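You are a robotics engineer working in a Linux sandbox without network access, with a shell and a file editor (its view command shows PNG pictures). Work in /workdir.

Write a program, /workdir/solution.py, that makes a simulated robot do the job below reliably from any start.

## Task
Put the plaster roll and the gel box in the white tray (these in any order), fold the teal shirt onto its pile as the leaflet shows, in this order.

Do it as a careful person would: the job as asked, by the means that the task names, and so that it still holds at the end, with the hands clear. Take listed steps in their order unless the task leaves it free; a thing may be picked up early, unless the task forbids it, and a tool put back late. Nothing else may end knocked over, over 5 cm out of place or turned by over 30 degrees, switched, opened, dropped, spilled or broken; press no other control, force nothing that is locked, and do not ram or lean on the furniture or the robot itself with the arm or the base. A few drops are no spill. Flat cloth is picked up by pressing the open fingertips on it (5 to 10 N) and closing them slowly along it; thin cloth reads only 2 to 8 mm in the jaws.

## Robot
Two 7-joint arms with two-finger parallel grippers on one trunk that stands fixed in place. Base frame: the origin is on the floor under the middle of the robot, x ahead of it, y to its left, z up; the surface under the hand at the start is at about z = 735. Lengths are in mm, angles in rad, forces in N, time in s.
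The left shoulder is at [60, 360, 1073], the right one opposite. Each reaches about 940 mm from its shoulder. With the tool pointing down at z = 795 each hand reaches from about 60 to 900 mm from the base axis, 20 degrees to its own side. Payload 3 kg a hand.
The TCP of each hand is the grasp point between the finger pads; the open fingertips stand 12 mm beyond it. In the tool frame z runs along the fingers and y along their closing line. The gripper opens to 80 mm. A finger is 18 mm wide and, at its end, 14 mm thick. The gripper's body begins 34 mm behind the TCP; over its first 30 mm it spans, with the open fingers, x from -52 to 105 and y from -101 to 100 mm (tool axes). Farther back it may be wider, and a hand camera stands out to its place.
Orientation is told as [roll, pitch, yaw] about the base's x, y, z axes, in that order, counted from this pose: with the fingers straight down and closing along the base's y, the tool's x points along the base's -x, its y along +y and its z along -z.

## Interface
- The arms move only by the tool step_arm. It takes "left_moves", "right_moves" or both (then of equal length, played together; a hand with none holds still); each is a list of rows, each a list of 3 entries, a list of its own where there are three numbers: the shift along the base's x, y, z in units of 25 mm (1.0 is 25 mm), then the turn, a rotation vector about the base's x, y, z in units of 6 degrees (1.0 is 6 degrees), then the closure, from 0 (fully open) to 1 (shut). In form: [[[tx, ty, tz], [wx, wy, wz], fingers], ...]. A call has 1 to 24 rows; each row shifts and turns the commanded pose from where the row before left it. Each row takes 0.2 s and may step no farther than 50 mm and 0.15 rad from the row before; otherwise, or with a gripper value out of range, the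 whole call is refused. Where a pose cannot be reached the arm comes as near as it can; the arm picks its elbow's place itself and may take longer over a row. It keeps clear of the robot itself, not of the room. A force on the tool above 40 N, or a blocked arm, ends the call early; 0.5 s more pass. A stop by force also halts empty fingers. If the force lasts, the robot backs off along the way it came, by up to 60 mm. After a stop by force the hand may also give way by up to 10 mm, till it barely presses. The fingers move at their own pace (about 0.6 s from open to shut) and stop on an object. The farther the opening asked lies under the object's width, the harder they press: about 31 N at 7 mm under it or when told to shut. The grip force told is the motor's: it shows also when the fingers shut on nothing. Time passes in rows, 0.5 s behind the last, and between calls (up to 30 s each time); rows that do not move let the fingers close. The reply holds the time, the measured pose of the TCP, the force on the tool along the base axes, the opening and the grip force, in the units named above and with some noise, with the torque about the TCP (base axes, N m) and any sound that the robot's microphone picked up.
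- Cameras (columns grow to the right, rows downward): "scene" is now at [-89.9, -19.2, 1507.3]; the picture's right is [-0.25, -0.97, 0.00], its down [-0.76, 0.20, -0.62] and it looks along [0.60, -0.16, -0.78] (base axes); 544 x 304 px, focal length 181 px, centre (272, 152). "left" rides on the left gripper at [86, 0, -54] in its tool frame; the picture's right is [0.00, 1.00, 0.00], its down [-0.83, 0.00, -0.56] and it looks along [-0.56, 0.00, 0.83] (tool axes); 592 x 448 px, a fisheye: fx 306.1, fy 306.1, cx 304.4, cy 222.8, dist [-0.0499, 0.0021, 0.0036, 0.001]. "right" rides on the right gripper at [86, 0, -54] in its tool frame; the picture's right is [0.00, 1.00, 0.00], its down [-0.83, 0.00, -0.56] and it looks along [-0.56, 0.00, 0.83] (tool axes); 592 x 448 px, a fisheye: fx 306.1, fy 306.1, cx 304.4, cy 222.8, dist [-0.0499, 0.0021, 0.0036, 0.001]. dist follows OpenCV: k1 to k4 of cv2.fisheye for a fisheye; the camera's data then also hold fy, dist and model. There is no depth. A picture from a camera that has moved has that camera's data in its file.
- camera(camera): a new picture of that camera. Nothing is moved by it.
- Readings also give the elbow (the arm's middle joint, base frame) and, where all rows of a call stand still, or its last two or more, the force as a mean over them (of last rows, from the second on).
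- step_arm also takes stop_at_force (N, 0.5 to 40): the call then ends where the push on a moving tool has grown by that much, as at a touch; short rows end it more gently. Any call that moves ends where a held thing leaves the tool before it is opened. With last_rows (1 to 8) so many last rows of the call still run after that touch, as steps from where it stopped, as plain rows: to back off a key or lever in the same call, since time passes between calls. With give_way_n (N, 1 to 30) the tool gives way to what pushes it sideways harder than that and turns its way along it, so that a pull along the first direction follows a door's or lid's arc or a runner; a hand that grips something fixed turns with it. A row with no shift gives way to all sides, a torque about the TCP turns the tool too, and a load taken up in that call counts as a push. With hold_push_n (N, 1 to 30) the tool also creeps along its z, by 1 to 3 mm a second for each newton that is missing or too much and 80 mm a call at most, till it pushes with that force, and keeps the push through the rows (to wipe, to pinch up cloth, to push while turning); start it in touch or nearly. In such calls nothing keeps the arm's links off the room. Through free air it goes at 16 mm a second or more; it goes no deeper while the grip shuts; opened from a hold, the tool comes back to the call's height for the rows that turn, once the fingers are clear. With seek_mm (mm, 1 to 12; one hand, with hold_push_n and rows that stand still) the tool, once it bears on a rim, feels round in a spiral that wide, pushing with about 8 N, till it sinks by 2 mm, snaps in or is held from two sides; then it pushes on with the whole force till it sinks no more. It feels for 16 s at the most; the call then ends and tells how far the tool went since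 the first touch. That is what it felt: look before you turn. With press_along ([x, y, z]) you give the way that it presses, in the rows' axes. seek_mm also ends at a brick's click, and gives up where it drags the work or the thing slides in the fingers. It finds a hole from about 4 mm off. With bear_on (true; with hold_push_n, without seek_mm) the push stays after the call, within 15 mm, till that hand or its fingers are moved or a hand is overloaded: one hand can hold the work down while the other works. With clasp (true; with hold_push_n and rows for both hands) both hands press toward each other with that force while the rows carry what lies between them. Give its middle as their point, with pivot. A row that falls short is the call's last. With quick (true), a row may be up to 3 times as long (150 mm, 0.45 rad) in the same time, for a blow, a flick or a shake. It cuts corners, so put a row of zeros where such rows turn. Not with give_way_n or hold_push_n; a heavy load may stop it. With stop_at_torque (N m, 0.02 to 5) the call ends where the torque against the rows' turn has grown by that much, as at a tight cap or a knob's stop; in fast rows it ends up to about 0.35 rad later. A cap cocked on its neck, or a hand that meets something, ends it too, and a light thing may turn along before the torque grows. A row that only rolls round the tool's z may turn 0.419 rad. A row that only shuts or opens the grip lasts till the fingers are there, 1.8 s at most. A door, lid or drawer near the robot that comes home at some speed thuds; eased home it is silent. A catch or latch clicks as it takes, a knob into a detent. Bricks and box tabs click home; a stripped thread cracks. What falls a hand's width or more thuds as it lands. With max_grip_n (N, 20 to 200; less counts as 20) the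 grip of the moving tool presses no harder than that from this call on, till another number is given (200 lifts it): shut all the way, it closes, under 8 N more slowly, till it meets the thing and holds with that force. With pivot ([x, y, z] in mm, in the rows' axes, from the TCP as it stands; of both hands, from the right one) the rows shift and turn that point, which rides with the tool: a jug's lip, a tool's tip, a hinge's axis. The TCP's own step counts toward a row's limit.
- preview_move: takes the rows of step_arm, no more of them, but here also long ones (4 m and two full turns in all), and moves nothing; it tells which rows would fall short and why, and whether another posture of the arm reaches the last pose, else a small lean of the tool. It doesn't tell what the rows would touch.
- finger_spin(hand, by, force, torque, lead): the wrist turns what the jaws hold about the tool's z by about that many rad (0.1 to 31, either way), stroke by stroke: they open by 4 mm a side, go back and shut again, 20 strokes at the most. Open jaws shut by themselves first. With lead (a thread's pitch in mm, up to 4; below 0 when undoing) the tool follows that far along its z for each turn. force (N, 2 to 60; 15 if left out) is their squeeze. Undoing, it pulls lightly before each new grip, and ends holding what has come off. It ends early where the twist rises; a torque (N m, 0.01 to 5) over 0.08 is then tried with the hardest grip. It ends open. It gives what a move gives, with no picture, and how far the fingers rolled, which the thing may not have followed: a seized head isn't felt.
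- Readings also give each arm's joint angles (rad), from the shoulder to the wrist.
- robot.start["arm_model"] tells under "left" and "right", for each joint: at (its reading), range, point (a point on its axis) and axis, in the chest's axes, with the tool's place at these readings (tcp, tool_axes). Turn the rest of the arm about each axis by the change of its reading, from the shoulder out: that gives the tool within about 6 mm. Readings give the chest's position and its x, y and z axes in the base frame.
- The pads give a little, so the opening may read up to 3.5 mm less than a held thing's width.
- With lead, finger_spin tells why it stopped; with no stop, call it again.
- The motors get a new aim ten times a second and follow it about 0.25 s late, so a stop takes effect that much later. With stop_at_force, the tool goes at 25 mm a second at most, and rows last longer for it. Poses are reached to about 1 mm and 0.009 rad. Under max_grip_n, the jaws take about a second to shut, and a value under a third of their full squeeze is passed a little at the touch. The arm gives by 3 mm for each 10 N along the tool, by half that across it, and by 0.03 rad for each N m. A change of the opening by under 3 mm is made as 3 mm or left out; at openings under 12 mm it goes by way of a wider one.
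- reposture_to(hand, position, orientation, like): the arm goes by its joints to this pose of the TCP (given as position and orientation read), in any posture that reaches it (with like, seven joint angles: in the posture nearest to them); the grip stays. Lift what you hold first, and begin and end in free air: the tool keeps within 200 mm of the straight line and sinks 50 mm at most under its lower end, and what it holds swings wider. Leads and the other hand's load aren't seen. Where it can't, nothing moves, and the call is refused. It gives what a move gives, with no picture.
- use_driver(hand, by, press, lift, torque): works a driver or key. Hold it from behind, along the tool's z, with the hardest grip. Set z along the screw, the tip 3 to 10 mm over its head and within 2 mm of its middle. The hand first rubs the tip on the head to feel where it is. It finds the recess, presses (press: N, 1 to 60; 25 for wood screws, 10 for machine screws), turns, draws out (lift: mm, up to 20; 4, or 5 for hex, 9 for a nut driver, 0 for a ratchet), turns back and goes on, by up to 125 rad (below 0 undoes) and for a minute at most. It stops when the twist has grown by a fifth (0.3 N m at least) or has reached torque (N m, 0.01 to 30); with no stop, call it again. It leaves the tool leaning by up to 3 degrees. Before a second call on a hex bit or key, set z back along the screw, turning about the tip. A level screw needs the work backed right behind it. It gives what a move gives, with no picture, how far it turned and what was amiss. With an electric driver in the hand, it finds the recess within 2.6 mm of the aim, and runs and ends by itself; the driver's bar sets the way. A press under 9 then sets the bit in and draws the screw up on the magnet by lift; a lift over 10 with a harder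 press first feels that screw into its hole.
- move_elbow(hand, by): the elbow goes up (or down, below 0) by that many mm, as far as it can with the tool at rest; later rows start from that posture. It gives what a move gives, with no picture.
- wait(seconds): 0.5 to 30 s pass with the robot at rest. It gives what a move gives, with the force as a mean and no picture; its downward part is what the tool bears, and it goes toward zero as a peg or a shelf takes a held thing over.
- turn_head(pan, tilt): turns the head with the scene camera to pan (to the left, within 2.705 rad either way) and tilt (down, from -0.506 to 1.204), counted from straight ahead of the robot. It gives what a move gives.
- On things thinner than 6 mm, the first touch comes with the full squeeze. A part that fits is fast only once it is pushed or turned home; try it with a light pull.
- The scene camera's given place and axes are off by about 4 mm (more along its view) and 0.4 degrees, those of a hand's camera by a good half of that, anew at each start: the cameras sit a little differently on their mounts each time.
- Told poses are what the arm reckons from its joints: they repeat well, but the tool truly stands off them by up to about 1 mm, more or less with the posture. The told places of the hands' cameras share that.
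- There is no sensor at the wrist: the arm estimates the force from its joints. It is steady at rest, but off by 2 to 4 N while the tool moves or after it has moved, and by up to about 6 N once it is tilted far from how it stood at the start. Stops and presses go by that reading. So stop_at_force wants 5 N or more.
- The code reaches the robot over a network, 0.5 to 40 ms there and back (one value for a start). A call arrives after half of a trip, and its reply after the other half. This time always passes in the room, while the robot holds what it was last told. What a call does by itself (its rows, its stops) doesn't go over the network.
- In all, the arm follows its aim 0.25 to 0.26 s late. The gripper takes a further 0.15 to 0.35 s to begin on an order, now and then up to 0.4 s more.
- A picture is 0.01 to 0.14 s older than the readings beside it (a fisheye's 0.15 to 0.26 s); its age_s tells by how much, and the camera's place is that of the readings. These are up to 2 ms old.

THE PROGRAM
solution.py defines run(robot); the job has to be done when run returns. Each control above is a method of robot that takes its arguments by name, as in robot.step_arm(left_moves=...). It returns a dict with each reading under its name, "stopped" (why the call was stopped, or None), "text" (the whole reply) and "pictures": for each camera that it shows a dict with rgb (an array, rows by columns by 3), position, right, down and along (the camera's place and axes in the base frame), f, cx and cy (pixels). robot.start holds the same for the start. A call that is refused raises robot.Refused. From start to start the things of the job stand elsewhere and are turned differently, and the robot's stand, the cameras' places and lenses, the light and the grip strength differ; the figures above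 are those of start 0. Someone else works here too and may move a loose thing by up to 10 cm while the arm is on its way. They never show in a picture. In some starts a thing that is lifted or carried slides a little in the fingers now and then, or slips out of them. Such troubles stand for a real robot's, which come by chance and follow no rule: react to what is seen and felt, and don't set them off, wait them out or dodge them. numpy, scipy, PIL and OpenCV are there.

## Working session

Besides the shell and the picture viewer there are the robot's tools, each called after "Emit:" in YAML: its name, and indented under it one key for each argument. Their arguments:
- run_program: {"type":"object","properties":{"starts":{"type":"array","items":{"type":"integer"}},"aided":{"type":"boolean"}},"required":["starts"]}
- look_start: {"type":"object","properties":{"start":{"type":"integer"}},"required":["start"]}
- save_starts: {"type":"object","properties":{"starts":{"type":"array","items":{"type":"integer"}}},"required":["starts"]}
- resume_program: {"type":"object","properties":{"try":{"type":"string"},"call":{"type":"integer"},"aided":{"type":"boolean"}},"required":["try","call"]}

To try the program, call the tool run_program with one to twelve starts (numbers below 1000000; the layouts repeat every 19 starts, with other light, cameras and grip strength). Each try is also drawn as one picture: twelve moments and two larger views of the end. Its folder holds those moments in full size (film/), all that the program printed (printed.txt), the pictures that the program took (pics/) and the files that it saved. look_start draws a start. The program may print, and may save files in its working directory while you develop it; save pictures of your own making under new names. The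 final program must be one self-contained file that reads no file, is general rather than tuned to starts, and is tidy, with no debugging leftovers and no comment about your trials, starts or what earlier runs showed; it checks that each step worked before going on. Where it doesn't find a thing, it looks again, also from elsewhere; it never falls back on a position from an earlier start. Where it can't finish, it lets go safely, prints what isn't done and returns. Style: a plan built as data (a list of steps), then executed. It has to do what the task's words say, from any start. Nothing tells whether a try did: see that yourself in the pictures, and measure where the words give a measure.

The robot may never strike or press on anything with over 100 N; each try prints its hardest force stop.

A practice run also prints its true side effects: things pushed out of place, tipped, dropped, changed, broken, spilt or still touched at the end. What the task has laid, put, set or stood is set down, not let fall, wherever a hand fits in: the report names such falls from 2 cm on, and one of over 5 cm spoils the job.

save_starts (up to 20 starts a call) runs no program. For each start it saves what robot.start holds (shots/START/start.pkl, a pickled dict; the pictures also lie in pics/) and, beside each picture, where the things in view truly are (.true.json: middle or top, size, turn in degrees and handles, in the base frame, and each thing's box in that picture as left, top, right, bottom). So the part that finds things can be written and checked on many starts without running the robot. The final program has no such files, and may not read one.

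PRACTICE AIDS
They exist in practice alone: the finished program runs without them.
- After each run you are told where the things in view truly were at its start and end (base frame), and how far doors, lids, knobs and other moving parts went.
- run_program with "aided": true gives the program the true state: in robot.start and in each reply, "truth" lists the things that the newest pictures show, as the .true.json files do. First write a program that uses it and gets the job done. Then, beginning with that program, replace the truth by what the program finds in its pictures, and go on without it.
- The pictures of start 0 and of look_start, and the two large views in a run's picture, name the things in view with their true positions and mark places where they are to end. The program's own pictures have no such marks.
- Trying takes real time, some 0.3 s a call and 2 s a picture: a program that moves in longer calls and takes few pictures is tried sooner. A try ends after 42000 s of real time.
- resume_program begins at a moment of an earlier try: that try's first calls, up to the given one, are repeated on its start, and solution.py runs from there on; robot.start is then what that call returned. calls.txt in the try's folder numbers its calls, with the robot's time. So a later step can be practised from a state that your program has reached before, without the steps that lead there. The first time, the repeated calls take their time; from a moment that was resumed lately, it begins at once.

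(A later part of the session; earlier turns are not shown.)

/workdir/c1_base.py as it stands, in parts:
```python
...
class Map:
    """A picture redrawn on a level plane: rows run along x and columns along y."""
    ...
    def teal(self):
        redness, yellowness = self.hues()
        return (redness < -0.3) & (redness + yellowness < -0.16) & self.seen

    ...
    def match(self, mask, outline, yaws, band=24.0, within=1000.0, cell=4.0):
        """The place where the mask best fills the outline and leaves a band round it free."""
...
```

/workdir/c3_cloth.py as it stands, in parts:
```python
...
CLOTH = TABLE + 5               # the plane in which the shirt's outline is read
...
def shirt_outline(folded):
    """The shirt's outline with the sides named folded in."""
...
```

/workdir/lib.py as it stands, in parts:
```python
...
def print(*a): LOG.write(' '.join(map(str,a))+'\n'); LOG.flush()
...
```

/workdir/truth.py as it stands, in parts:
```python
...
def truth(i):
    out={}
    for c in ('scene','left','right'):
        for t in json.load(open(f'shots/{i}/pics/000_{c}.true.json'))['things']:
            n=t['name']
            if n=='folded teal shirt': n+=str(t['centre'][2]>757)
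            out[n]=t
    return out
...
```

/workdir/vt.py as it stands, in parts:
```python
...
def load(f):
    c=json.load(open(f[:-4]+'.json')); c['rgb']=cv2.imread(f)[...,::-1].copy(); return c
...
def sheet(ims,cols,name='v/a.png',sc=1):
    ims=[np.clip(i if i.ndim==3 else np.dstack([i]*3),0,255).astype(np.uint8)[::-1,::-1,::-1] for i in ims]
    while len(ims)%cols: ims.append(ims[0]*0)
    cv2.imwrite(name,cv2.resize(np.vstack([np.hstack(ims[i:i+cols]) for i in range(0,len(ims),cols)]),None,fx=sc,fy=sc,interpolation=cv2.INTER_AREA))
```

```bash
cd /workdir && cat c4_plan.py dev.py e.py er.py
```

```text
# ---------------------------------------------------------------------------- the plan

Step = namedtuple("Step", "words action arguments", defaults=((),))

PLAN = [
    Step("find the tray", find_tray),
    Step("put the plaster roll in the tray", put_in_tray, (ROLL,)),
    Step("put the gel box in the tray", put_in_tray, (BOX,)),
    Step("see that the plaster roll is still in the tray", put_in_tray, (ROLL,)),
    Step("fold the shirt's left side and sleeve in", fold_side, (1,)),
    Step("fold the shirt's right side and sleeve in", fold_side, (-1,)),
    Step("fold the hem up to the collar", fold_hem),
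    Step("find the pile", find_pile),
    Step("turn the shirt over onto the pile", turn_onto_pile),
    Step("see that the shirt lies square on the pile", check_pile),
]


class Job:
    """The arms, and where things were last seen."""

    def __init__(self, robot):
        self.arms = Arms(robot)
        self.tray = self.shirt = self.pile = None
        self.edge = None        # the part of the shirt's outline that the next fold leaves as it is


def withdraw(arms):
    """Sets down what a hand still holds, lets go of it and lifts both hands clear."""
    for hand in HANDS:
        if arms.opening[hand] == 0 and holds_cloth(arms, hand):
            arms.move({hand: [arms.pose(hand).but(z=TABLE + 10)]}, stop_at_force=8)
            open_on(arms, hand, arms.width(hand) + 15)
    arms.rise(height=950)


def run(robot):
    job = Job(robot)
    for number, step in enumerate(PLAN):
        try:
            step.action(job, *step.arguments)
        except (Trouble, robot.Refused) as trouble:
            print(f"Stopped: {trouble}.")
            print("Not done:", "; ".join(rest.words for rest in PLAN[number:]))
            break
    else:
        print("The roll and the box are in the tray, and the shirt lies folded on its pile.")
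    withdraw(job.arms)

# ---- dev harness
import os, time, json
import re
RUN=int((re.findall(r'/(\d\d\d)_',os.getcwd()) or [0])[-1]); START=int((re.findall(r'start(\d+)',os.getcwd()) or [0])[-1])
LOG=open('log.txt','w')
def log(*a): LOG.write(' '.join(str(np.round(x,1).tolist()) if isinstance(x,(np.ndarray,tuple,float)) else str(x) for x in a)+'\n'); LOG.flush()
class Spy:
    def __init__(s,r): s.r=r; s.start=r.start; s.Refused=r.Refused; s.truth={}; s.take(r.start); s.t0=time.time()
    def take(s,r):
        for t in r.get('truth') or []:
            n=t['name']
            if n=='folded teal shirt': n='pile' if t['centre'][2]>757 else 'under'
            s.truth[n]=t
    def __getattr__(s,n):
        def f(**k):
            r=getattr(s.r,n)(**k); s.take(r)
            if n=='step_arm':
                hs=[h for h in HANDS if h+'_moves' in k]
                log('  m',r['clock'],len(k[hs[0]+'_moves']),*[f"{h[0]}{np.round(r[h+'_position']).astype(int).tolist()} F{np.round(r[h+'_force']).astype(int).tolist()} w{r[h+'_width']} q{np.round(r[h+'_joint angles'],1)[[0,1,2,4,6]].tolist()}".replace(', ',',') for h in hs],'real %d'%(time.time()-s.t0))
                if 'hold_push_n' in k: log('W',*[r[h+'_width'] for h in hs])
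                if r['stopped']: log('! stopped',r['clock'],r['stopped'])
                for x in r:
                    if 'reach' in x or 'short' in x: log('!',r['clock'],x[:22],str(r[x])[:110])
            if n=='reposture_to': log('R',r['clock'],k['hand'],np.array(r[k['hand']+'_joint angles']))
            if n=='camera' and 'teal shirt' in s.truth: log('Z',s.truth['teal shirt'].get('top_z'),{a:b for a,b in s.truth['teal shirt'].items() if a not in('name','box')})
            return r
        return f
NOTE=[0]; job_log=log; LAST=[None]
def note(place,view,mask):
    sig=(len(view.rgb),round(view.sample(mask,view.points(mask)).size/1500))
    if sig==LAST[0]: return
    LAST[0]=sig
    NOTE[0]+=1; im=np.clip(view.rgb,0,255).astype(np.uint8).copy(); c=place.at((220,0)) if len(im)>600 else place.xy
    r,q=((c-view.origin)/view.scale).astype(int); h=270 if len(im)>600 else 170
    im=np.pad(im,((h,h),(h,h),(0,0)))[r:r+2*h,q:q+2*h]; cv2.imwrite(f'o{NOTE[0]}.png' if len(view.rgb)>600 else f'p{NOTE[0]}.png',im[::-1,::-1,::-1])
    S=Sight(place,view,mask)
    if len(view.rgb)>600: log('P',tuple(place),'L',side_edge(S,1,(20,120,220,320,400)).astype(int),'R',side_edge(S,-1,(20,120,220,320,400)).astype(int))
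    else:
        p=place.local(view.points(mask)); p=p[(abs(p)<150).all(1)]; log('P',tuple(place),'ext',np.percentile(p,[.2,99.8],axis=0).T.round())
_run=run
def run(robot):
    robot=Spy(robot); K.update(VAR.get(START,{})); log('#',VAR.get(START))
    Job.note=staticmethod(note); Job.peek=lambda s:(robot.camera(camera='scene'),robot.camera(camera='right'))
    jobs=[]; init=Job.__init__
    def keep(s,r): init(s,r); jobs.append(s)
    Job.__init__=keep
    _run(robot); job=jobs[0]; arms=job.arms
    json.dump(robot.truth,open('truth.json','w'))
    if job.pile: views(robot,job)
def views(robot,job):
    arms=job.arms; p=job.pile; arms.rise(height=960); view=Map(arms.look('right',p.xy+(30,0),1010),800,p.xy,250); LAST[0]=None; note(p,view,view.teal())
    t=robot.truth.get('teal shirt'); q=robot.truth.get('pile')
    if t and q:
        Q=Place(*q['centre'][:2],q['yaw']+90); L=lambda a:np.round(Q.local(np.array(a)[...,:2])).astype(int).tolist()
        log('T top',t['top_z'],'corners',L(t['corners']),'neck',L(t['neck']),'hem',L(t['own_corners'][:2]),'pile moved',np.round(Q.xy-p.xy))
    for n,(at,yaw,pit) in enumerate((((-20,200),-90,-45),((-150,0),0,-25))):
        g=Pose(*p.at(at),850 if n else 830,p.yaw+yaw,pit)
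        arms.move({'right':[g.but(z=980),g,g]}); im=arms.picture('right')['rgb']; cv2.imwrite(f'q{n}.png',im[::-1,::-1,::-1]); arms.rise(height=980)
PILE=(530,-563,-10); SHIRT=(314,-160,0)
VAR={11:dict(f=end_flip,way=[(114,960,20),(-55,808,37),(-88,788,40)]),
     12:dict(f=side_flip,way=[(100,935,15),(-45,815,30),(-72,797,35)]),
     13:dict(f=end_flip,way=[(120,970,20),(95,905,25),(30,835,30),(-45,800,35),(-88,790,35)])}
VAR[0]=VAR[12]
def end_flip(job,V):
    arms=job.arms; sight=find_packet(job); packet,f=sight.place,sight.place.axes[0]; pile=job.pile
    back=np.median(sight.view.run_of(sight.mask,packet.at([(0,v) for v in range(-20,21,5)]),-f,200))
    grips={'right':Grip(packet.at((-back,0)),f,packet.yaw+90,0,V.get('depth',40))}
    hover(arms,grips); pinch(arms,grips,TABLE+16); held=arms.pose('right')
    arms.move({'right':[held.moved(3*f,10),held.moved(90*f,150),held.moved(150*f).but(z=1000)]},step=30)
    P=lambda u,z,r,o=0:Pose(*pile.at((u,0)),z,pile.yaw-90,0,r,o)
    arms.move({'right':[P(V['way'][0][0]+25,1000,V['way'][0][2])]}); arms.move({'right':[P(*w) for w in V['way']]},step=22)
    job.peek(); u,z,r=V['way'][-1]
    arms.move({'right':[P(u-a,z+b,r,o) for o,a,b in((12,2,2),(24,5,5),(24,12,6),(24,26,8),(24,45,14),(24,60,100))]})
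def side_flip(job,V):
    arms=job.arms; sight=find_packet(job); packet,l=sight.place,sight.place.axes[1]; pile=job.pile
    out=np.median(sight.view.run_of(sight.mask,packet.at([(u,0) for u in range(-20,21,5)]),l,200))
    w,r=V.get('w',52),V.get('r',25); c,s=np.cos(np.radians(r)),np.sin(np.radians(r))
    def G(outer,o,dz=0): return Pose(*packet.at((0,outer-o/2*c)),TABLE+4+14*s+o/2*s+dz,packet.yaw,0,-r,o)
    a=G(out+6,w); arms.travel({'right':a.but(z=880)},rest=1); arms.move({'right':[a.moved(up=40),a.moved(up=4)]})
    arms.move({'right':[a.moved(up=4)]*3+[G(out+6-V.get('in',30)*min(1,k/8),w*max(0,1-k/8),4+V.get('rise',6)*min(1,k/8)) for k in range(1,11)]},hold_push_n=7,press_along=[0,0,-1])
    held=arms.pose('right')
    arms.move({'right':[held.moved(-3*l,10),held.moved(-70*l,130,roll=0),held.moved(-120*l,roll=0).but(z=975)]},step=30); job.peek()
    P=lambda v,z,r,o=0:Pose(*pile.at((0,v)),z,pile.yaw,0,r,o)
    arms.move({'right':[P(V['way'][0][0]+25,975,V['way'][0][2])]*2}); arms.move({'right':[P(*w) for w in V['way']]},step=22)
    job.peek(); u,z,r=V['way'][-1]
    arms.move({'right':[P(u-a,z+b,r,o) for o,a,b in((14,2,2),(30,5,6),(30,12,7),(30,26,9),(30,45,15),(30,60,100))]})
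def run(robot):
    robot=Spy(robot); job=Job(robot); job.note=note; job.peek=lambda:robot.camera(camera='right')
    job.pile=Place(*PILE); job.shirt=Place(*SHIRT); V=VAR[RUN]; log('#',V); V['f'](job,V); views(robot,job)
```

```bash
cd /workdir && cat c2_tray.py && cat mock.py logs.sh osheet.py rs.py
```

```text
# ---------------------------------------------------------------------------- the tray

TRAY = rectangle(160, 130)
TRAY_INSIDE = np.array([75.0, 60.0])    # half the length and width of its floor
TRAY_FLOOR = TABLE + 4
TRAY_RIM = TABLE + 30

# One way that a thing can lie: its outline from above, its height and its width across v.
Lie = namedtuple("Lie", "outline height width round")
Thing = namedtuple("Thing", "name slot colour lies")
Sighting = namedtuple("Sighting", "place lie")

ROLL = Thing("plaster roll", (40, 0),
             lambda redness, yellowness: (redness > 0.13) & (yellowness > 0.04) & (yellowness < 2 * redness + 0.1),
             [Lie(22 * heading(np.arange(0, 360, 15)).T, 25, 44, True), Lie(rectangle(44, 25), 36, 25, False)])
BOX = Thing("gel box", (-30, 0),
            lambda redness, yellowness: (yellowness > 0.45) & (redness < 0.22) & (redness > -0.25),
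            [Lie(rectangle(85, 32), 26, 32, False), Lie(rectangle(85, 26), 32, 26, False)])
THINGS = (ROLL, BOX)
LOOKOUTS = ((545, 130), (470, 0), (640, 130), (480, 270), (640, -60), (540, -250), (420, 130))


def in_tray(tray, points):
    return bool(np.all(np.abs(tray.local(points)) < TRAY_INSIDE + 5))


def spot_tray(picture, near, within, yaws=range(-90, 90, 6)):
    """How much like the tray the best patch that is whiter than the table looks, and its place."""
    view = Map(picture, TRAY_RIM, near, 300, 1.5)
    redness, yellowness = view.hues_off_table()
    whiteness = -(redness + yellowness)
    coloured = (np.hypot(redness, yellowness) > 0.3) | (whiteness < -0.12)
    view.seen &= cv2.dilate(coloured.astype(np.uint8), np.ones((5, 5))) == 0
    best = (-1.0, None, None)
    for least in (0.025, 0.05, 0.08, 0.13):
        mask = (whiteness > least) & view.seen
        best = max(best, (*view.match(mask, TRAY, yaws, 16, within), mask), key=lambda entry: entry[0])
    score, guess, mask = best
    tray, share = view.fit(mask, along_line(TRAY, 4, closed=True), guess)
    return score * (share > 0.45), tray


def follow_tray(picture, tray):
    """The tray's place now.  With things in it, it shows less clearly, so only a plain move counts."""
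    stayed, _ = spot_tray(picture, tray.xy, 6, [tray.yaw])
    moved, there = spot_tray(picture, tray.xy, 130)
    return there if moved > max(0.6, stayed + 0.08) else tray


def spot_thing(picture, thing, near, tray, slack=3.0):
    """The thing's place and lie in a picture, or None: a patch of its colour, size and shape."""
    view = Map(picture, TABLE + 25, near, 300)
    mask = (thing.colour(*view.hues_off_table()) & view.seen).astype(np.uint8)
    mask = cv2.morphologyEx(cv2.morphologyEx(mask, cv2.MORPH_OPEN, np.ones((2, 2))), cv2.MORPH_CLOSE, np.ones((5, 5)))
    count, labels, stats, _ = cv2.connectedComponentsWithStats(mask)
    ways = heading(np.arange(0, 360, 10))
    best = (slack, None)
    for label in range(1, count):
        patch = labels == label
        if not 500 < stats[label, cv2.CC_STAT_AREA] < 6000 or (cv2.dilate(patch.astype(np.uint8), np.ones((5, 5))) > view.seen).any():
            continue
        points = view.points(patch)
        extents = (points @ ways).max(axis=0)
        middle = points.mean(axis=0)
        long_way = bearing(np.linalg.eigh(np.cov(points.T))[1][:, 1])
        foot = TRAY_FLOOR if in_tray(tray, [middle]) else TABLE
        for rank, lie in enumerate(thing.lies):
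            def misfit(values):
                corners = Place(*values).at(lie.outline)
                shown = np.vstack([view.lowered(corners, z) for z in (foot, foot + lie.height)])
                return (shown @ ways).max(axis=0) - extents

            result = least_squares(misfit, (*middle, long_way))
            error = np.sqrt(np.mean(result.fun ** 2)) + 0.8 * rank
            if error < best[0]:
                best = (error, Sighting(Place(*result.x), lie))
    return best[1]


def find_tray(job):
    for height, likeness in ((1065, 0.72), (990, 0.66)):
        for point in LOOKOUTS:
            score, tray = spot_tray(job.arms.look("left", point, height), np.add(point, (40, 0)), 220)
            if score > likeness:
                job.tray = tray
                return
    raise Trouble("the tray was not found")


def survey_things(job, wanted):
    """Looks from one place after another till the wanted thing has been seen."""
    sightings = {}
    for count, point in enumerate(LOOKOUTS * 2):
        picture = job.arms.look("left", point, 1065 if count < len(LOOKOUTS) else 990)
        if count == 0:
            job.tray = follow_tray(picture, job.tray)
        for thing in THINGS:
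            sighting = spot_thing(picture, thing, np.add(point, (40, 0)), job.tray, 3.0 + 0.3 * count)
            if sighting:
                sightings.setdefault(thing.name, sighting)
        if wanted.name in sightings:
            return sightings
    raise Trouble(f"the {wanted.name} was not found")


def covered_by(sighting):
    """Points all over the patch of table that a thing covers."""
    rim = along_line(sighting.lie.outline, 4, closed=True)
    return sighting.place.at(np.vstack([rim * share for share in (1.0, 0.7, 0.35)]))


def finger_prints(lie):
    """Points round the two fingers as they stand open beside a thing."""
    return along_line(rectangle(18, lie.width + 38), 4, closed=True)


def free_slot(tray, thing, lie, taken):
    """A place in the tray with room for the thing and the fingers, near its usual one."""
    footprint = np.vstack([covered_by(Sighting(Place(0, 0, 0), lie)), finger_prints(lie)])
    usual_yaw = 0 if lie.round else 90

    def merit(slot):
        points = slot.at(footprint)
        room = min(10, (TRAY_INSIDE - np.abs(points)).min(), cdist(tray.at(points), taken).min())
        return room - np.linalg.norm(slot.xy - thing.slot) / 50 - 0.5 * (slot.yaw != usual_yaw)

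    slot = max((Place(u, v, yaw) for u in range(-50, 51, 10) for v in range(-30, 31, 10) for yaw in (0, 90)), key=merit)
    return Place(*tray.at(slot.xy), tray.yaw + slot.yaw)


def easy_yaw(hand, yaw):
    """Of the two tool yaws that close along the same line, the one well within the wrist's range."""
    middle = -45 * SIDE[hand]
    return middle + wrapped(yaw - middle, 180)


def grasp_of(hand, sighting, obstacles):
    """The pose that takes a thing by its width, with the fingers clear of its neighbours."""
    place, lie = sighting

    def merit(yaw):
        return min(25, cdist(Place(*place.xy, yaw).at(finger_prints(lie)), obstacles).min()) - abs(yaw) / 20

    yaw = max(range(-90, 91, 10), key=merit) if lie.round else place.yaw
    return leaned(hand, Pose(*place.xy, TABLE + 10, easy_yaw(hand, yaw), opening=lie.width + 20))


def pick_up(job, hand, thing, sighting, obstacles):
    """Looks at the thing from close by, then grips it.  Gives how it lies, or None if it was missed."""
    arms = job.arms
    arms.park([other for other in HANDS if other != hand])
    for _ in range(4):
        grasp = grasp_of(hand, sighting, obstacles)
        arms.travel({hand: leaned(hand, grasp.but(z=860))}, rest=4)
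        closer = spot_thing(arms.picture(hand), thing, grasp.xy, job.tray, 5.0)
        if closer is None:
            return None
        off, sighting = np.linalg.norm(closer.place.xy - grasp.xy), closer
        if off < 10:
            break
    grasp = grasp_of(hand, sighting, obstacles)
    if not (arms.move({hand: [grasp.but(z=TABLE + 50)]}) and arms.move({hand: [grasp]}, stop_at_force=10)):
        return None
    arms.move({hand: [grasp.but(opening=0)]}, max_grip_n=20)
    return sighting.lie if abs(arms.width(hand) - sighting.lie.width) < 9 else None


def open_on(arms, hand, width):
    """Opens the fingers a little wider than what they hold, and sees that they have."""
    for extra in (10, 14, 20):
        arms.move({hand: [arms.pose(hand).but(opening=min(OPEN, width + extra))]}, max_grip_n=200)
        if arms.width(hand) > width + 5:
            return


def carry(arms, hand, slot):
    """Takes the held thing just over the tray's rim to the slot and lowers it till it touches."""
    begin, width = arms.pose(hand), arms.width(hand)
    end = leaned(hand, Pose(*slot.xy, begin.z + TRAY_FLOOR - TABLE - 1, easy_yaw(hand, slot.yaw), opening=0))
    lifted = begin.moved(up=42)
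    over = end.but(z=lifted.z)
    arrived = arms.move({hand: [lifted, lifted.but(yaw=end.yaw, pitch=end.pitch), over]}, step=35)
    if arms.width(hand) < width - 8:
        return
    if arrived:
        arms.move({hand: [end]}, stop_at_force=8)
    if arms.pose(hand).z > end.z + 12:
        arms.move({hand: [arms.pose(hand).but(z=lifted.z), lifted]}, step=35)
        arms.move({hand: [begin]}, stop_at_force=8)


def put_in_tray(job, thing):
    """Moves the thing into the tray, and again from wherever it lies till it is seen in there."""
    arms = job.arms
    for _ in range(7):
        sightings = survey_things(job, thing)
        sighting = sightings.pop(thing.name)
        if in_tray(job.tray, covered_by(sighting)):
            return
        rim = job.tray.at(along_line(TRAY, 4, closed=True))
        obstacles = np.vstack([rim, *map(covered_by, sightings.values())])
        hand = "left" if reaches("left", grasp_of("left", sighting, obstacles)) else "right"
        lie = pick_up(job, hand, thing, sighting, obstacles)
        if lie:
            carry(arms, hand, free_slot(job.tray, thing, lie, obstacles))
        open_on(arms, hand, max(arms.width(hand), sighting.lie.width))
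        arms.rise()
    raise Trouble(f"the {thing.name} would not go into the tray")
# dry run with synthetic pictures: catches crashes, refused rows, reach and arm clearance
import sys,os,pickle,numpy as np,json,copy,cv2
from scipy.spatial.transform import Rotation as Rot
sys.path.insert(0,'/workdir'); os.chdir('/workdir'); from truth import truth; from clr import gap
class Refused(Exception): pass
R0=np.diag([-1.,1,-1])
class M:
    Refused=Refused
    def __init__(s,i):
        s.start=pickle.load(open(f'/workdir/shots/{i}/start.pkl','rb')); T=TR[i]; s.r=copy.deepcopy(s.start); s.n=0; P=G['Place']
        sh=T['teal shirt']; s.hem=np.array([sh['own_corners'][0][0],sh['centre'][1]]); s.held=None; s.gaps={}; s.far={}; s.pics=0
        pl=lambda t,a=0:P(*t['centre'][:2],t['yaw']+a)
        s.tray=pl(T['white tray'],90); s.th={'r':pl(T['plaster roll']),'b':pl(T['gel box'])}
        p=T.get('folded teal shirtTrue'); s.pile=pl(p,90) if p else P(s.hem[0]+130,s.hem[1]-390,5)
        for h in('left','right'): s.r[h+'_joint angles']=[0]*7
    def pose(s,p,R):
        a=R.as_euler('xyz',degrees=True); q=G['Pose'](*p,a[2],a[1],a[0]); return G['Pose'](*(p+12*q.pointing),*q[3:])
    def step_arm(s,**k):
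        json.dumps(k); hs=[h for h in('left','right') if h+'_moves' in k]; n=len(k[hs[0]+'_moves']); assert 1<=n<=24 and all(len(k[h+'_moves'])==n for h in hs)
        st={h:[np.array(s.r[h+'_position']),Rot.from_euler('xyz',s.r[h+'_orientation'])] for h in('left','right')}
        for j in range(n):
            for h in hs:
                d,w,g=k[h+'_moves'][j]
                assert np.linalg.norm(d)*25<=50.001 and np.linalg.norm(w)*np.radians(6)<=.15 and 0<=g<=1,(d,w,g)
                st[h]=[st[h][0]+np.array(d)*25,Rot.from_rotvec(np.array(w)*np.radians(6))*st[h][1]]; q=s.pose(*st[h])
                G['WRIST_REACH']+=6; ok=G['reaches'](h,q); G['WRIST_REACH']-=6
                if not ok: s.far[(s.n,h[0])]=np.round(q[:6]).astype(int).tolist()
                s.r[h+'_width']=max(4,80*(1-g))
            l,r=(s.pose(*st[h]) for h in('left','right'))
            if np.linalg.norm(l.xy-r.xy)<420 and j%2: s.gaps[s.n]=min(s.gaps.get(s.n,999),gap(l,r))
        for h in hs: s.r[h+'_position']=st[h][0].tolist(); s.r[h+'_orientation']=st[h][1].as_euler('xyz').tolist()
        l=s.pose(*st['left'])
        if k.get('max_grip_n')==20: n_=min(s.th,key=lambda n:np.linalg.norm(s.th[n].xy-l.xy)); assert np.linalg.norm(s.th[n_].xy-l.xy)<6; s.held=(n_,s.th[n_].yaw-l.yaw)
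        if k.get('max_grip_n')==200 and s.held: s.th[s.held[0]]=G['Place'](*l.xy,l.yaw+s.held[1]); s.held=None
        if s.held: s.r['left_width']={'r':45,'b':31}[s.held[0]]
        if 'hold_push_n' in k: s.n+=1
        s.r['clock']+=.2*n+.5
        return dict(s.r)
    def camera(s,camera):
        c=dict(s.start['pictures'][camera]); s.pics+=1
        if camera!='scene':
            R=Rot.from_euler('xyz',s.r[camera+'_orientation']).as_matrix()@R0
            c.update(position=np.array(s.r[camera+'_position'])+R@[86,0,-54],right=R@[0,1,0],down=R@[-.827,0,-.562],along=R@[-.562,0,.827])
            im=np.zeros((448,592,3),np.uint8)+np.uint8([200,190,170]); rect=G['rectangle']
            def px(P,z):
                P=G['along_line'](P,5,True); u,v=G['project'](c,np.c_[P,P[:,0]*0+z]); return (np.c_[u,v]*8).round().astype(np.int32)
            def poly(P,z,col): cv2.fillPoly(im,[px(P,z)],col,shift=3)
            teal=(60,140,140)
            if s.n<3: poly(G['shirt_outline']([1,-1][:s.n])+s.hem,740,teal)
            elif s.n==3: poly(rect(222,186)+s.hem+(335,0),745,teal)
            z=766 if s.n<4 or s.r['right_width']<10 else 800; poly(s.pile.at(rect(229,189)),z,teal)
            for p,r in zip(G['PAW'],(20,11,11,11,11)): poly(s.pile.at(p+r*G['heading'](np.arange(0,360,20)).T),z,(230,230,230))
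            poly(s.tray.at(G['TRAY']),765,(235,235,235))
            for n,t,col in(('r',G['ROLL'],(220,165,130)),('b',G['BOX'],(220,200,30))):
                L=t.lies[0]; f=739 if G['in_tray'](s.tray,[s.th[n].xy]) else 735; o=s.th[n].at(L.outline)
                cv2.fillPoly(im,[cv2.convexHull(np.vstack([px(o,f),px(o,f+L.height)]))],col,shift=3)
            c['rgb']=im
        return {'pictures':{camera:c}}
    def __getattr__(s,n): return lambda **k: dict(s.r)
TR={i:truth(i) for i in range(19)}
for k in map(int,sys.argv[1:]):
    d=f'/tmp/mock/x_start{k}'; os.makedirs(d,exist_ok=True); os.chdir(d)
    G={}; exec(compile(open('/workdir/solution.py').read(),'solution.py','exec'),G); m=M(k%19); m.n=int(os.environ.get('N',0)); m.hem=np.array(G['SHIRT'][:2],float) if m.n else m.hem; G['RUN']=int(os.environ.get('RUN',0)); fo=G['fold_over']; sh=[]
    def hook(arms,grips,shift,*a,**kw): r=fo(arms,grips,shift,*a,**kw); m.hem=m.hem+shift; sh.append(np.round(shift).astype(int).tolist()); return r
    G['fold_over']=hook; G['print']=lambda *a:print(*a) if 'The roll' not in a[0] else 0
    G['run'](m); print(k,'%.0fs'%m.r['clock'],m.n,m.pics,sh,m.gaps,m.far or '')
#!/bin/bash
date; for d in $(ls -d runs/$(printf %03d $1)_* | sort -V); do echo "== ${d#*_}"; grep -E "${2:-^(#|W|P|!|held)}" $d/log.txt | cut -c1-${3:-170}; done
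import sys,glob,cv2,numpy as np,os,re
# osheet.py RUN pattern cols scale [x0 y0 x1 y1]
run,pat,cols,sc=int(sys.argv[1]),sys.argv[2],int(sys.argv[3]),float(sys.argv[4]); ims=[]
sel=os.environ.get('S')
for d in sorted(glob.glob(f'runs/{run:03d}_*'),key=lambda s:int(re.findall(r'start(\d+)',s)[0]) if 'start' in s else 0):
    k=int(re.findall(r'start(\d+)',d)[0]) if 'start' in d else 0
    if sel and str(k) not in sel.split(','): continue
    for f in sorted(sum([glob.glob(d+'/'+p) for p in pat.split(',')],[])):
        n=os.path.basename(f)[:-4]
        if n.startswith('000'): continue
        im=cv2.imread(f)
        if 'left' in n or 'right' in n: im=im[::-1,::-1].copy()
        if len(sys.argv)>5: a=list(map(int,sys.argv[5:9])); im=im[a[1]:a[3],a[0]:a[2]]
        g=cv2.cvtColor(im,6); im=np.clip(255*(im/max(np.percentile(g,97),1)*.85)**0.75,0,255).astype(np.uint8)
        im=cv2.resize(im,None,fx=sc,fy=sc,interpolation=cv2.INTER_AREA if sc<1 else cv2.INTER_CUBIC); cv2.putText(im,f's{k}:{n}',(3,14),0,.5,(0,0,255),1); ims.append(im)
H=max(i.shape[0] for i in ims); W=max(i.shape[1] for i in ims)
ims=[np.pad(i,((0,H-i.shape[0]),(0,W-i.shape[1]),(0,0))) for i in ims]
while len(ims)%cols: ims.append(ims[0]*0)
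cv2.imwrite('v/a.png',np.vstack([np.hstack(ims[i:i+cols]) for i in range(0,len(ims),cols)]))
# rs.py RUN... : one row per resumed run: laid (still held), top view, two side views
import sys,glob,cv2,numpy as np
rows=[]
for n in sys.argv[1:]:
  for d in sorted(glob.glob(f'runs/{int(n):03d}_*')):
    R=sorted(glob.glob(d+'/pics/*_right.png')); H=260; fit=lambda im:cv2.resize(im,(im.shape[1]*H//im.shape[0],H),interpolation=cv2.INTER_AREA)
    ims=[fit(cv2.imread(R[-4])),fit(cv2.imread(sorted(glob.glob(d+'/p[0-9]*.png'))[-1]))]+[fit(cv2.imread(d+f'/q{k}.png')[130:420,130:480]) for k in(0,1)]
    im=np.hstack(ims); im=np.clip(255*(im/np.percentile(im,97)*.9)**.75,0,255).astype(np.uint8); cv2.putText(im,d[5:],(3,14),0,.5,(0,0,255),1); rows.append(im)
    print(d[5:],*[l.strip()[:200] for l in open(d+'/log.txt') if l[0] in 'WT!R'],sep='; ')
cv2.imwrite('v/a.png',np.vstack(rows))
```

View /workdir/start0/pics/000_scene.png

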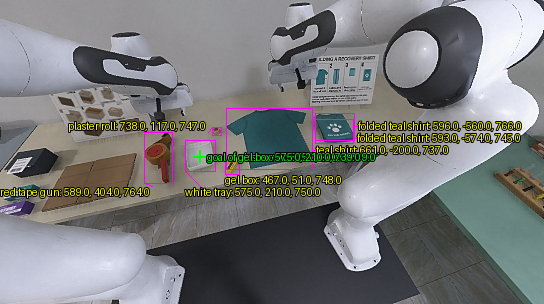

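```bash
cd /workdir && ls runs/010_start47/pics | tail -22 | tr '\n' ' '; grep -E "^(P|W|!)" runs/010_start47/log.txt; cat runs/010_start47/printed.txt; cat vt.py | head -30; ls runs | tr '\n' ' ' | cut -c1-600
```

```text
047_left.json 047_left.png 051_right.json 051_right.png 053_right.json 053_right.png 064_right.json 064_right.png 066_right.json 066_right.png 069_right.json 069_right.png 080_right.json 080_right.png 082_right.json 082_right.png 085_right.json 085_right.png 087_right.json 087_right.png 089_right.json 089_right.png ! stopped 25.9 stopped in row 4 (left hand): the held thing left the tool; the commanded pose is now the measured one
P [431.7, -295.1, -0.5] L [162, 162, 163, 250, 144] R [165, 164, 163, 247, 46]
W 3.4 2.4
! 62.6 left hand out of reach row 12 (row 12: the arm is stretched; short by 1.0 mm and 0.0 rad)
P [390.1, -173.5, 2.9] L [100, 98, 93, 85, 74] R [163, 165, 166, 245, 130]
P [393.2, -172.8, 2.7] L [100, 98, 93, 85, 74] R [164, 166, 167, 248, 126]
W 3.5 3.4
Stopped: the shirt was not found.
Not done: fold the shirt's right side and sleeve in; fold the hem up to the collar; find the pile; turn the shirt over onto the pile; see that the shirt lies square on the pile
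import json,cv2,numpy as np,glob,re,sys
G={}; exec(''.join(open(f).read() for f in sorted(glob.glob('c[0-9]_*.py'))),G); globals().update(G)
def load(f):
    c=json.load(open(f[:-4]+'.json')); c['rgb']=cv2.imread(f)[...,::-1].copy(); return c
def runs(n): return sorted(glob.glob(f'runs/{n:03d}_*'),key=lambda s:int(re.findall(r'start(\d+)',s)[0]))
def sheet(ims,cols,name='v/a.png',sc=1):
    ims=[np.clip(i if i.ndim==3 else np.dstack([i]*3),0,255).astype(np.uint8)[::-1,::-1,::-1] for i in ims]
    while len(ims)%cols: ims.append(ims[0]*0)
    cv2.imwrite(name,cv2.resize(np.vstack([np.hstack(ims[i:i+cols]) for i in range(0,len(ims),cols)]),None,fx=sc,fy=sc,interpolation=cv2.INTER_AREA))
002_start1 003_start0 004_start0 005_start0 005_start10 005_start4 006_start0 006_start114 006_start133 006_start152 006_start171 006_start19 006_start190 006_start209 006_start38 006_start57 006_start76 006_start95 007_start0 007_start114 007_start133 007_start152 007_start171 007_start19 007_start190 007_start209 007_start38 007_start57 007_start76 007_start95 008_start108 008_start127 008_start13 008_start146 008_start165 008_start184 008_start203 008_start222 008_start32 008_start51 008_start70 008_start89 009_start20 009_start21 009_start22 009_start23 009_start26 009_start27 009_start28 
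```

```bash
cd /workdir && cat > t2.py <<'E'
from vt import *
ims=[]
near=np.array([610,-180.])
for n in (80,82,85):
    p=load(f'runs/010_start47/pics/{n:03d}_right.png'); v=Map(p,CLOTH,near,450); m=v.teal()
    print(n,[ (round(s,2),np.round(g,0)) for s,g in (v.match(m,shirt_outline(f),np.arange(-40,41,5)) for f in ([1,-1],[1]))])
    ims.append((v.rgb*np.where(m,1.4,1)[...,None])[150:750,200:700])
p=load('runs/010_start47/pics/066_right.png'); v=Map(p,CLOTH,near,450); m=v.teal(); ims.append((v.rgb*np.where(m,1.4,1)[...,None])[150:750,200:700])
sheet(ims,4,sc=.6)
E
python3 t2.py
```

```text
80 [(0.82, array([ 370., -144.,    0.])), (0.58, array([ 378., -103.,   -5.]))]
82 [(0.87, array([ 378., -144.,    0.])), (0.63, array([ 376., -146.,    5.]))]
85 [(0.83, array([ 374., -144.,    0.])), (0.61, array([374., -75.,  -5.]))]
```

View /workdir/v/a.png

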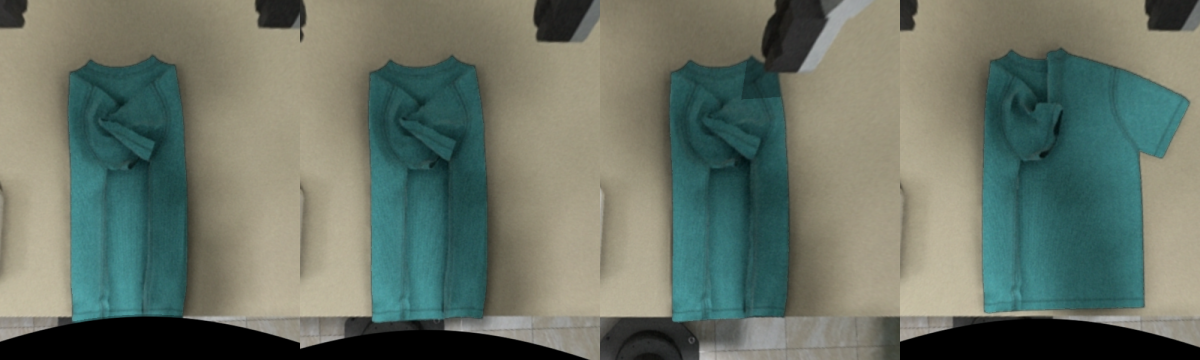

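```bash
cd /workdir && for d in runs/010_*; do echo -n "${d#*_} "; head -1 $d/log.txt | cut -c1-200; done; python3 osheet.py 10 'o3.png' 6 0.55 100 20 440 520
```

```text
start39 # {'release': 'B', 'cuff': (292, 230), 'lay_roll': 35, 'bulge': 1.6, 'end_depth': 36}
start40 # {'release': 'D', 'cuff': (310, 241), 'lay_roll': 35, 'bulge': 1.6, 'end_depth': 36}
start41 # {'release': 'E', 'cuff': (292, 230), 'lay_roll': 20, 'bulge': 1.6, 'end_depth': 36}
start42 # {'release': 'B', 'cuff': (310, 241), 'lay_roll': 20, 'bulge': 1.6, 'end_depth': 46}
start43 # {'release': 'D', 'cuff': (292, 230), 'lay_roll': 35, 'bulge': 1.6, 'end_depth': 46}
start44 # {'release': 'E', 'cuff': (310, 241), 'lay_roll': 35, 'bulge': 1.6, 'end_depth': 46}
start46 # {'release': 'B', 'cuff': (292, 230), 'lay_roll': 20, 'bulge': 1.1, 'end_depth': 36}
start47 # {'release': 'D', 'cuff': (310, 241), 'lay_roll': 20, 'bulge': 1.1, 'end_depth': 36}
start48 # {'release': 'E', 'cuff': (292, 230), 'lay_roll': 35, 'bulge': 1.1, 'end_depth': 36}
start50 # {'release': 'B', 'cuff': (310, 241), 'lay_roll': 35, 'bulge': 1.1, 'end_depth': 46}
start54 # {'release': 'D', 'cuff': (292, 230), 'lay_roll': 20, 'bulge': 1.1, 'end_depth': 46}
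start56 # {'release': 'E', 'cuff': (310, 241), 'lay_roll': 20, 'bulge': 1.1, 'end_depth': 46}
```

View /workdir/v/a.png

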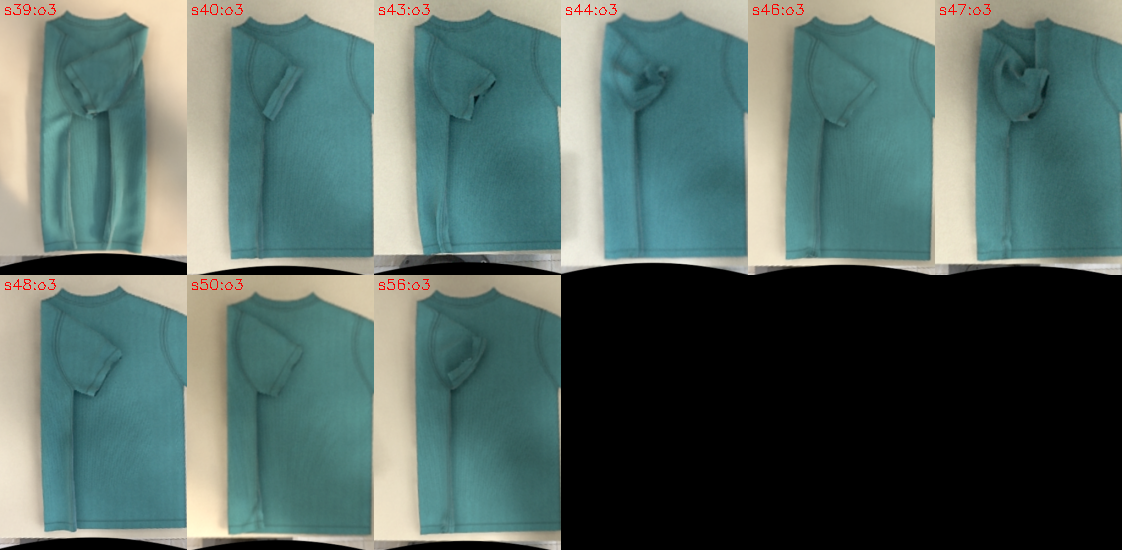

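```bash
cd /workdir && python3 rs.py 11 13; cp v/a.png v/b.png; ls runs/009_start20; grep -h "^T" runs/010_*/log.txt | cut -c1-150
```

```text
011_start40; R 127.4 right [0.3, 0.5, -0.0, 1.4, 0.1, 1.4, 0.3]; W 7.7; ! 153.5 right hand out of reac row 5 (row 5: joint 5, 6 at its end (1 is at the shoulder); short by 13.0 mm and 0.122 rad); R 157.3 right [-0.4, -0.4, -0.2, 2.8, 0.8, 0.5, 0.1]; T top 839.0 corners [[122, 48], [-71, 86], [-72, -86], [127, -54]] neck [106, 2] hem [[52, 32], [63, -45]] pile moved [0.0, 0.0]
013_start40; R 127.4 right [0.3, 0.5, 0.0, 1.4, 0.1, 1.4, 0.3]; W 4.4; T top 830.0 corners [[114, 45], [-81, 86], [-74, -91], [116, -83]] neck [100, -38] hem [[79, 47], [45, -34]] pile moved [0.0, 0.0]
calls.txt
film
film.png
log.txt
o1.png
o2.png
o3.png
o4.png
o5.png
pics
printed.txt
solution.py
truth.json
truth2.json
truth3.json
T {'name': 'folded teal shirt', 'centre': [556.0, -722.0, 766.0], 'size': [189.0, 229.0, 21.0], 'yaw': -77.0, 'tilt': 0, 'foot_top_z': [756.0, 777.0]}
T {'name': 'folded teal shirt', 'centre': [530.0, -563.0, 766.0], 'size': [189.0, 229.0, 21.0], 'yaw': -100.0, 'tilt': 0, 'foot_top_z': [756.0, 777.0]
T {'name': 'folded teal shirt', 'centre': [639.0, -604.0, 766.0], 'size': [189.0, 229.0, 21.0], 'yaw': -118.0, 'tilt': 0, 'foot_top_z': [756.0, 777.0]
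T {'name': 'folded teal shirt', 'centre': [582.0, -552.0, 766.0], 'size': [189.0, 229.0, 21.0], 'yaw': -86.0, 'tilt': 0, 'foot_top_z': [756.0, 777.0]}
T {'name': 'folded teal shirt', 'centre': [500.0, -582.0, 766.0], 'size': [189.0, 229.0, 21.0], 'yaw': -95.0, 'tilt': 0, 'foot_top_z': [756.0, 777.0]}
T {'name': 'folded teal shirt', 'centre': [552.0, -592.0, 766.0], 'size': [189.0, 229.0, 21.0], 'yaw': -95.0, 'tilt': 0, 'foot_top_z': [756.0, 777.0]}
T {'name': 'folded teal shirt', 'centre': [536.0, -660.0, 766.0], 'size': [189.0, 229.0, 21.0], 'yaw': -76.0, 'tilt': 0, 'foot_top_z': [756.0, 777.0]}
T {'name': 'folded teal shirt', 'centre': [620.0, -598.0, 766.0], 'size': [189.0, 229.0, 21.0], 'yaw': -98.0, 'tilt': 0, 'foot_top_z': [756.0, 777.0]}
```

View /workdir/v/b.png

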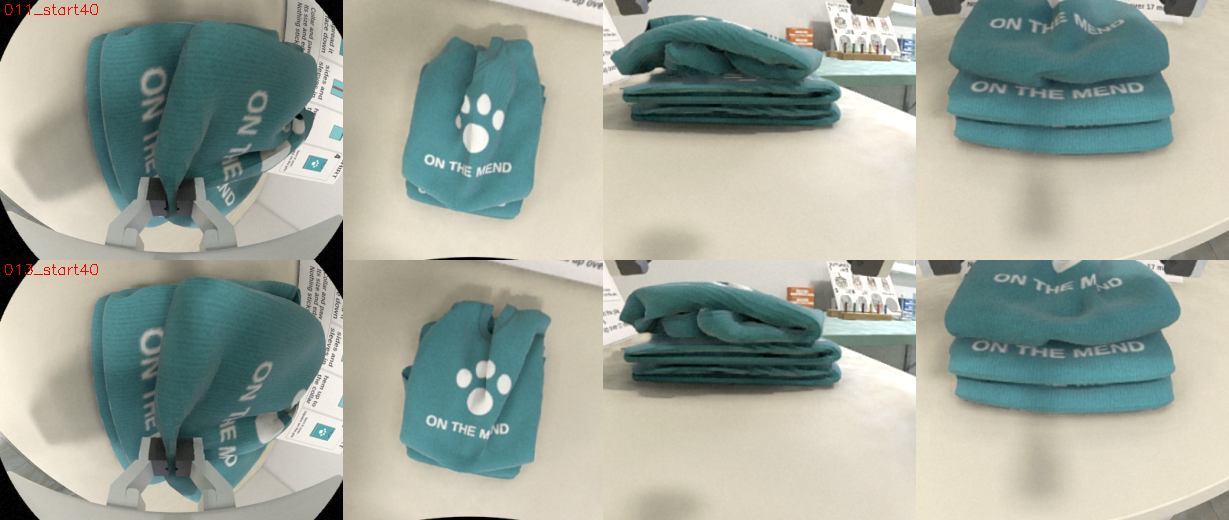

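```bash
cd /workdir && python3 osheet.py 9 'o5.png' 6 0.6; grep -n "lay\|def turn" old_c3_run9.txt | head -20; python3 - <<'E'
import json,glob
for d in sorted(glob.glob('runs/009_*'))[:12]:
    try:
        t=json.load(open(d+'/truth.json')); s=t['teal shirt']; print(d[-7:],s.get('top_z'),s.get('size'))
    except Exception as e: print(d,e)
E
```

```text
16:         lay_roll=40, lay_over=40, lay_z=778)
90:    """Opens the fingers and lifts them off, on the way that lays the gathered edge flat."""
198:def turn_over(job):
212:    over = Pose(*pile.at((114 + K["lay_over"], 0)), 995, pile.yaw + 90, 0, -20, 0)
215:    end = Pose(*pile.at((-114 + 20, 0)), K["lay_z"], pile.yaw + 90, 0, -K["lay_roll"], 0)
216:    arms.move({"right": [over.moved(-K["lay_over"] * pile.axes[0], -35), end.moved(35 * pile.axes[0], 25), end]}, step=22)
start20 743.0 None
start21 743.0 None
start22 743.0 None
start23 743.0 None
start26 743.0 None
start27 743.0 None
start28 743.0 None
start30 743.0 None
start33 743.0 None
start34 743.0 None
start35 743.0 None
start37 743.0 None
```

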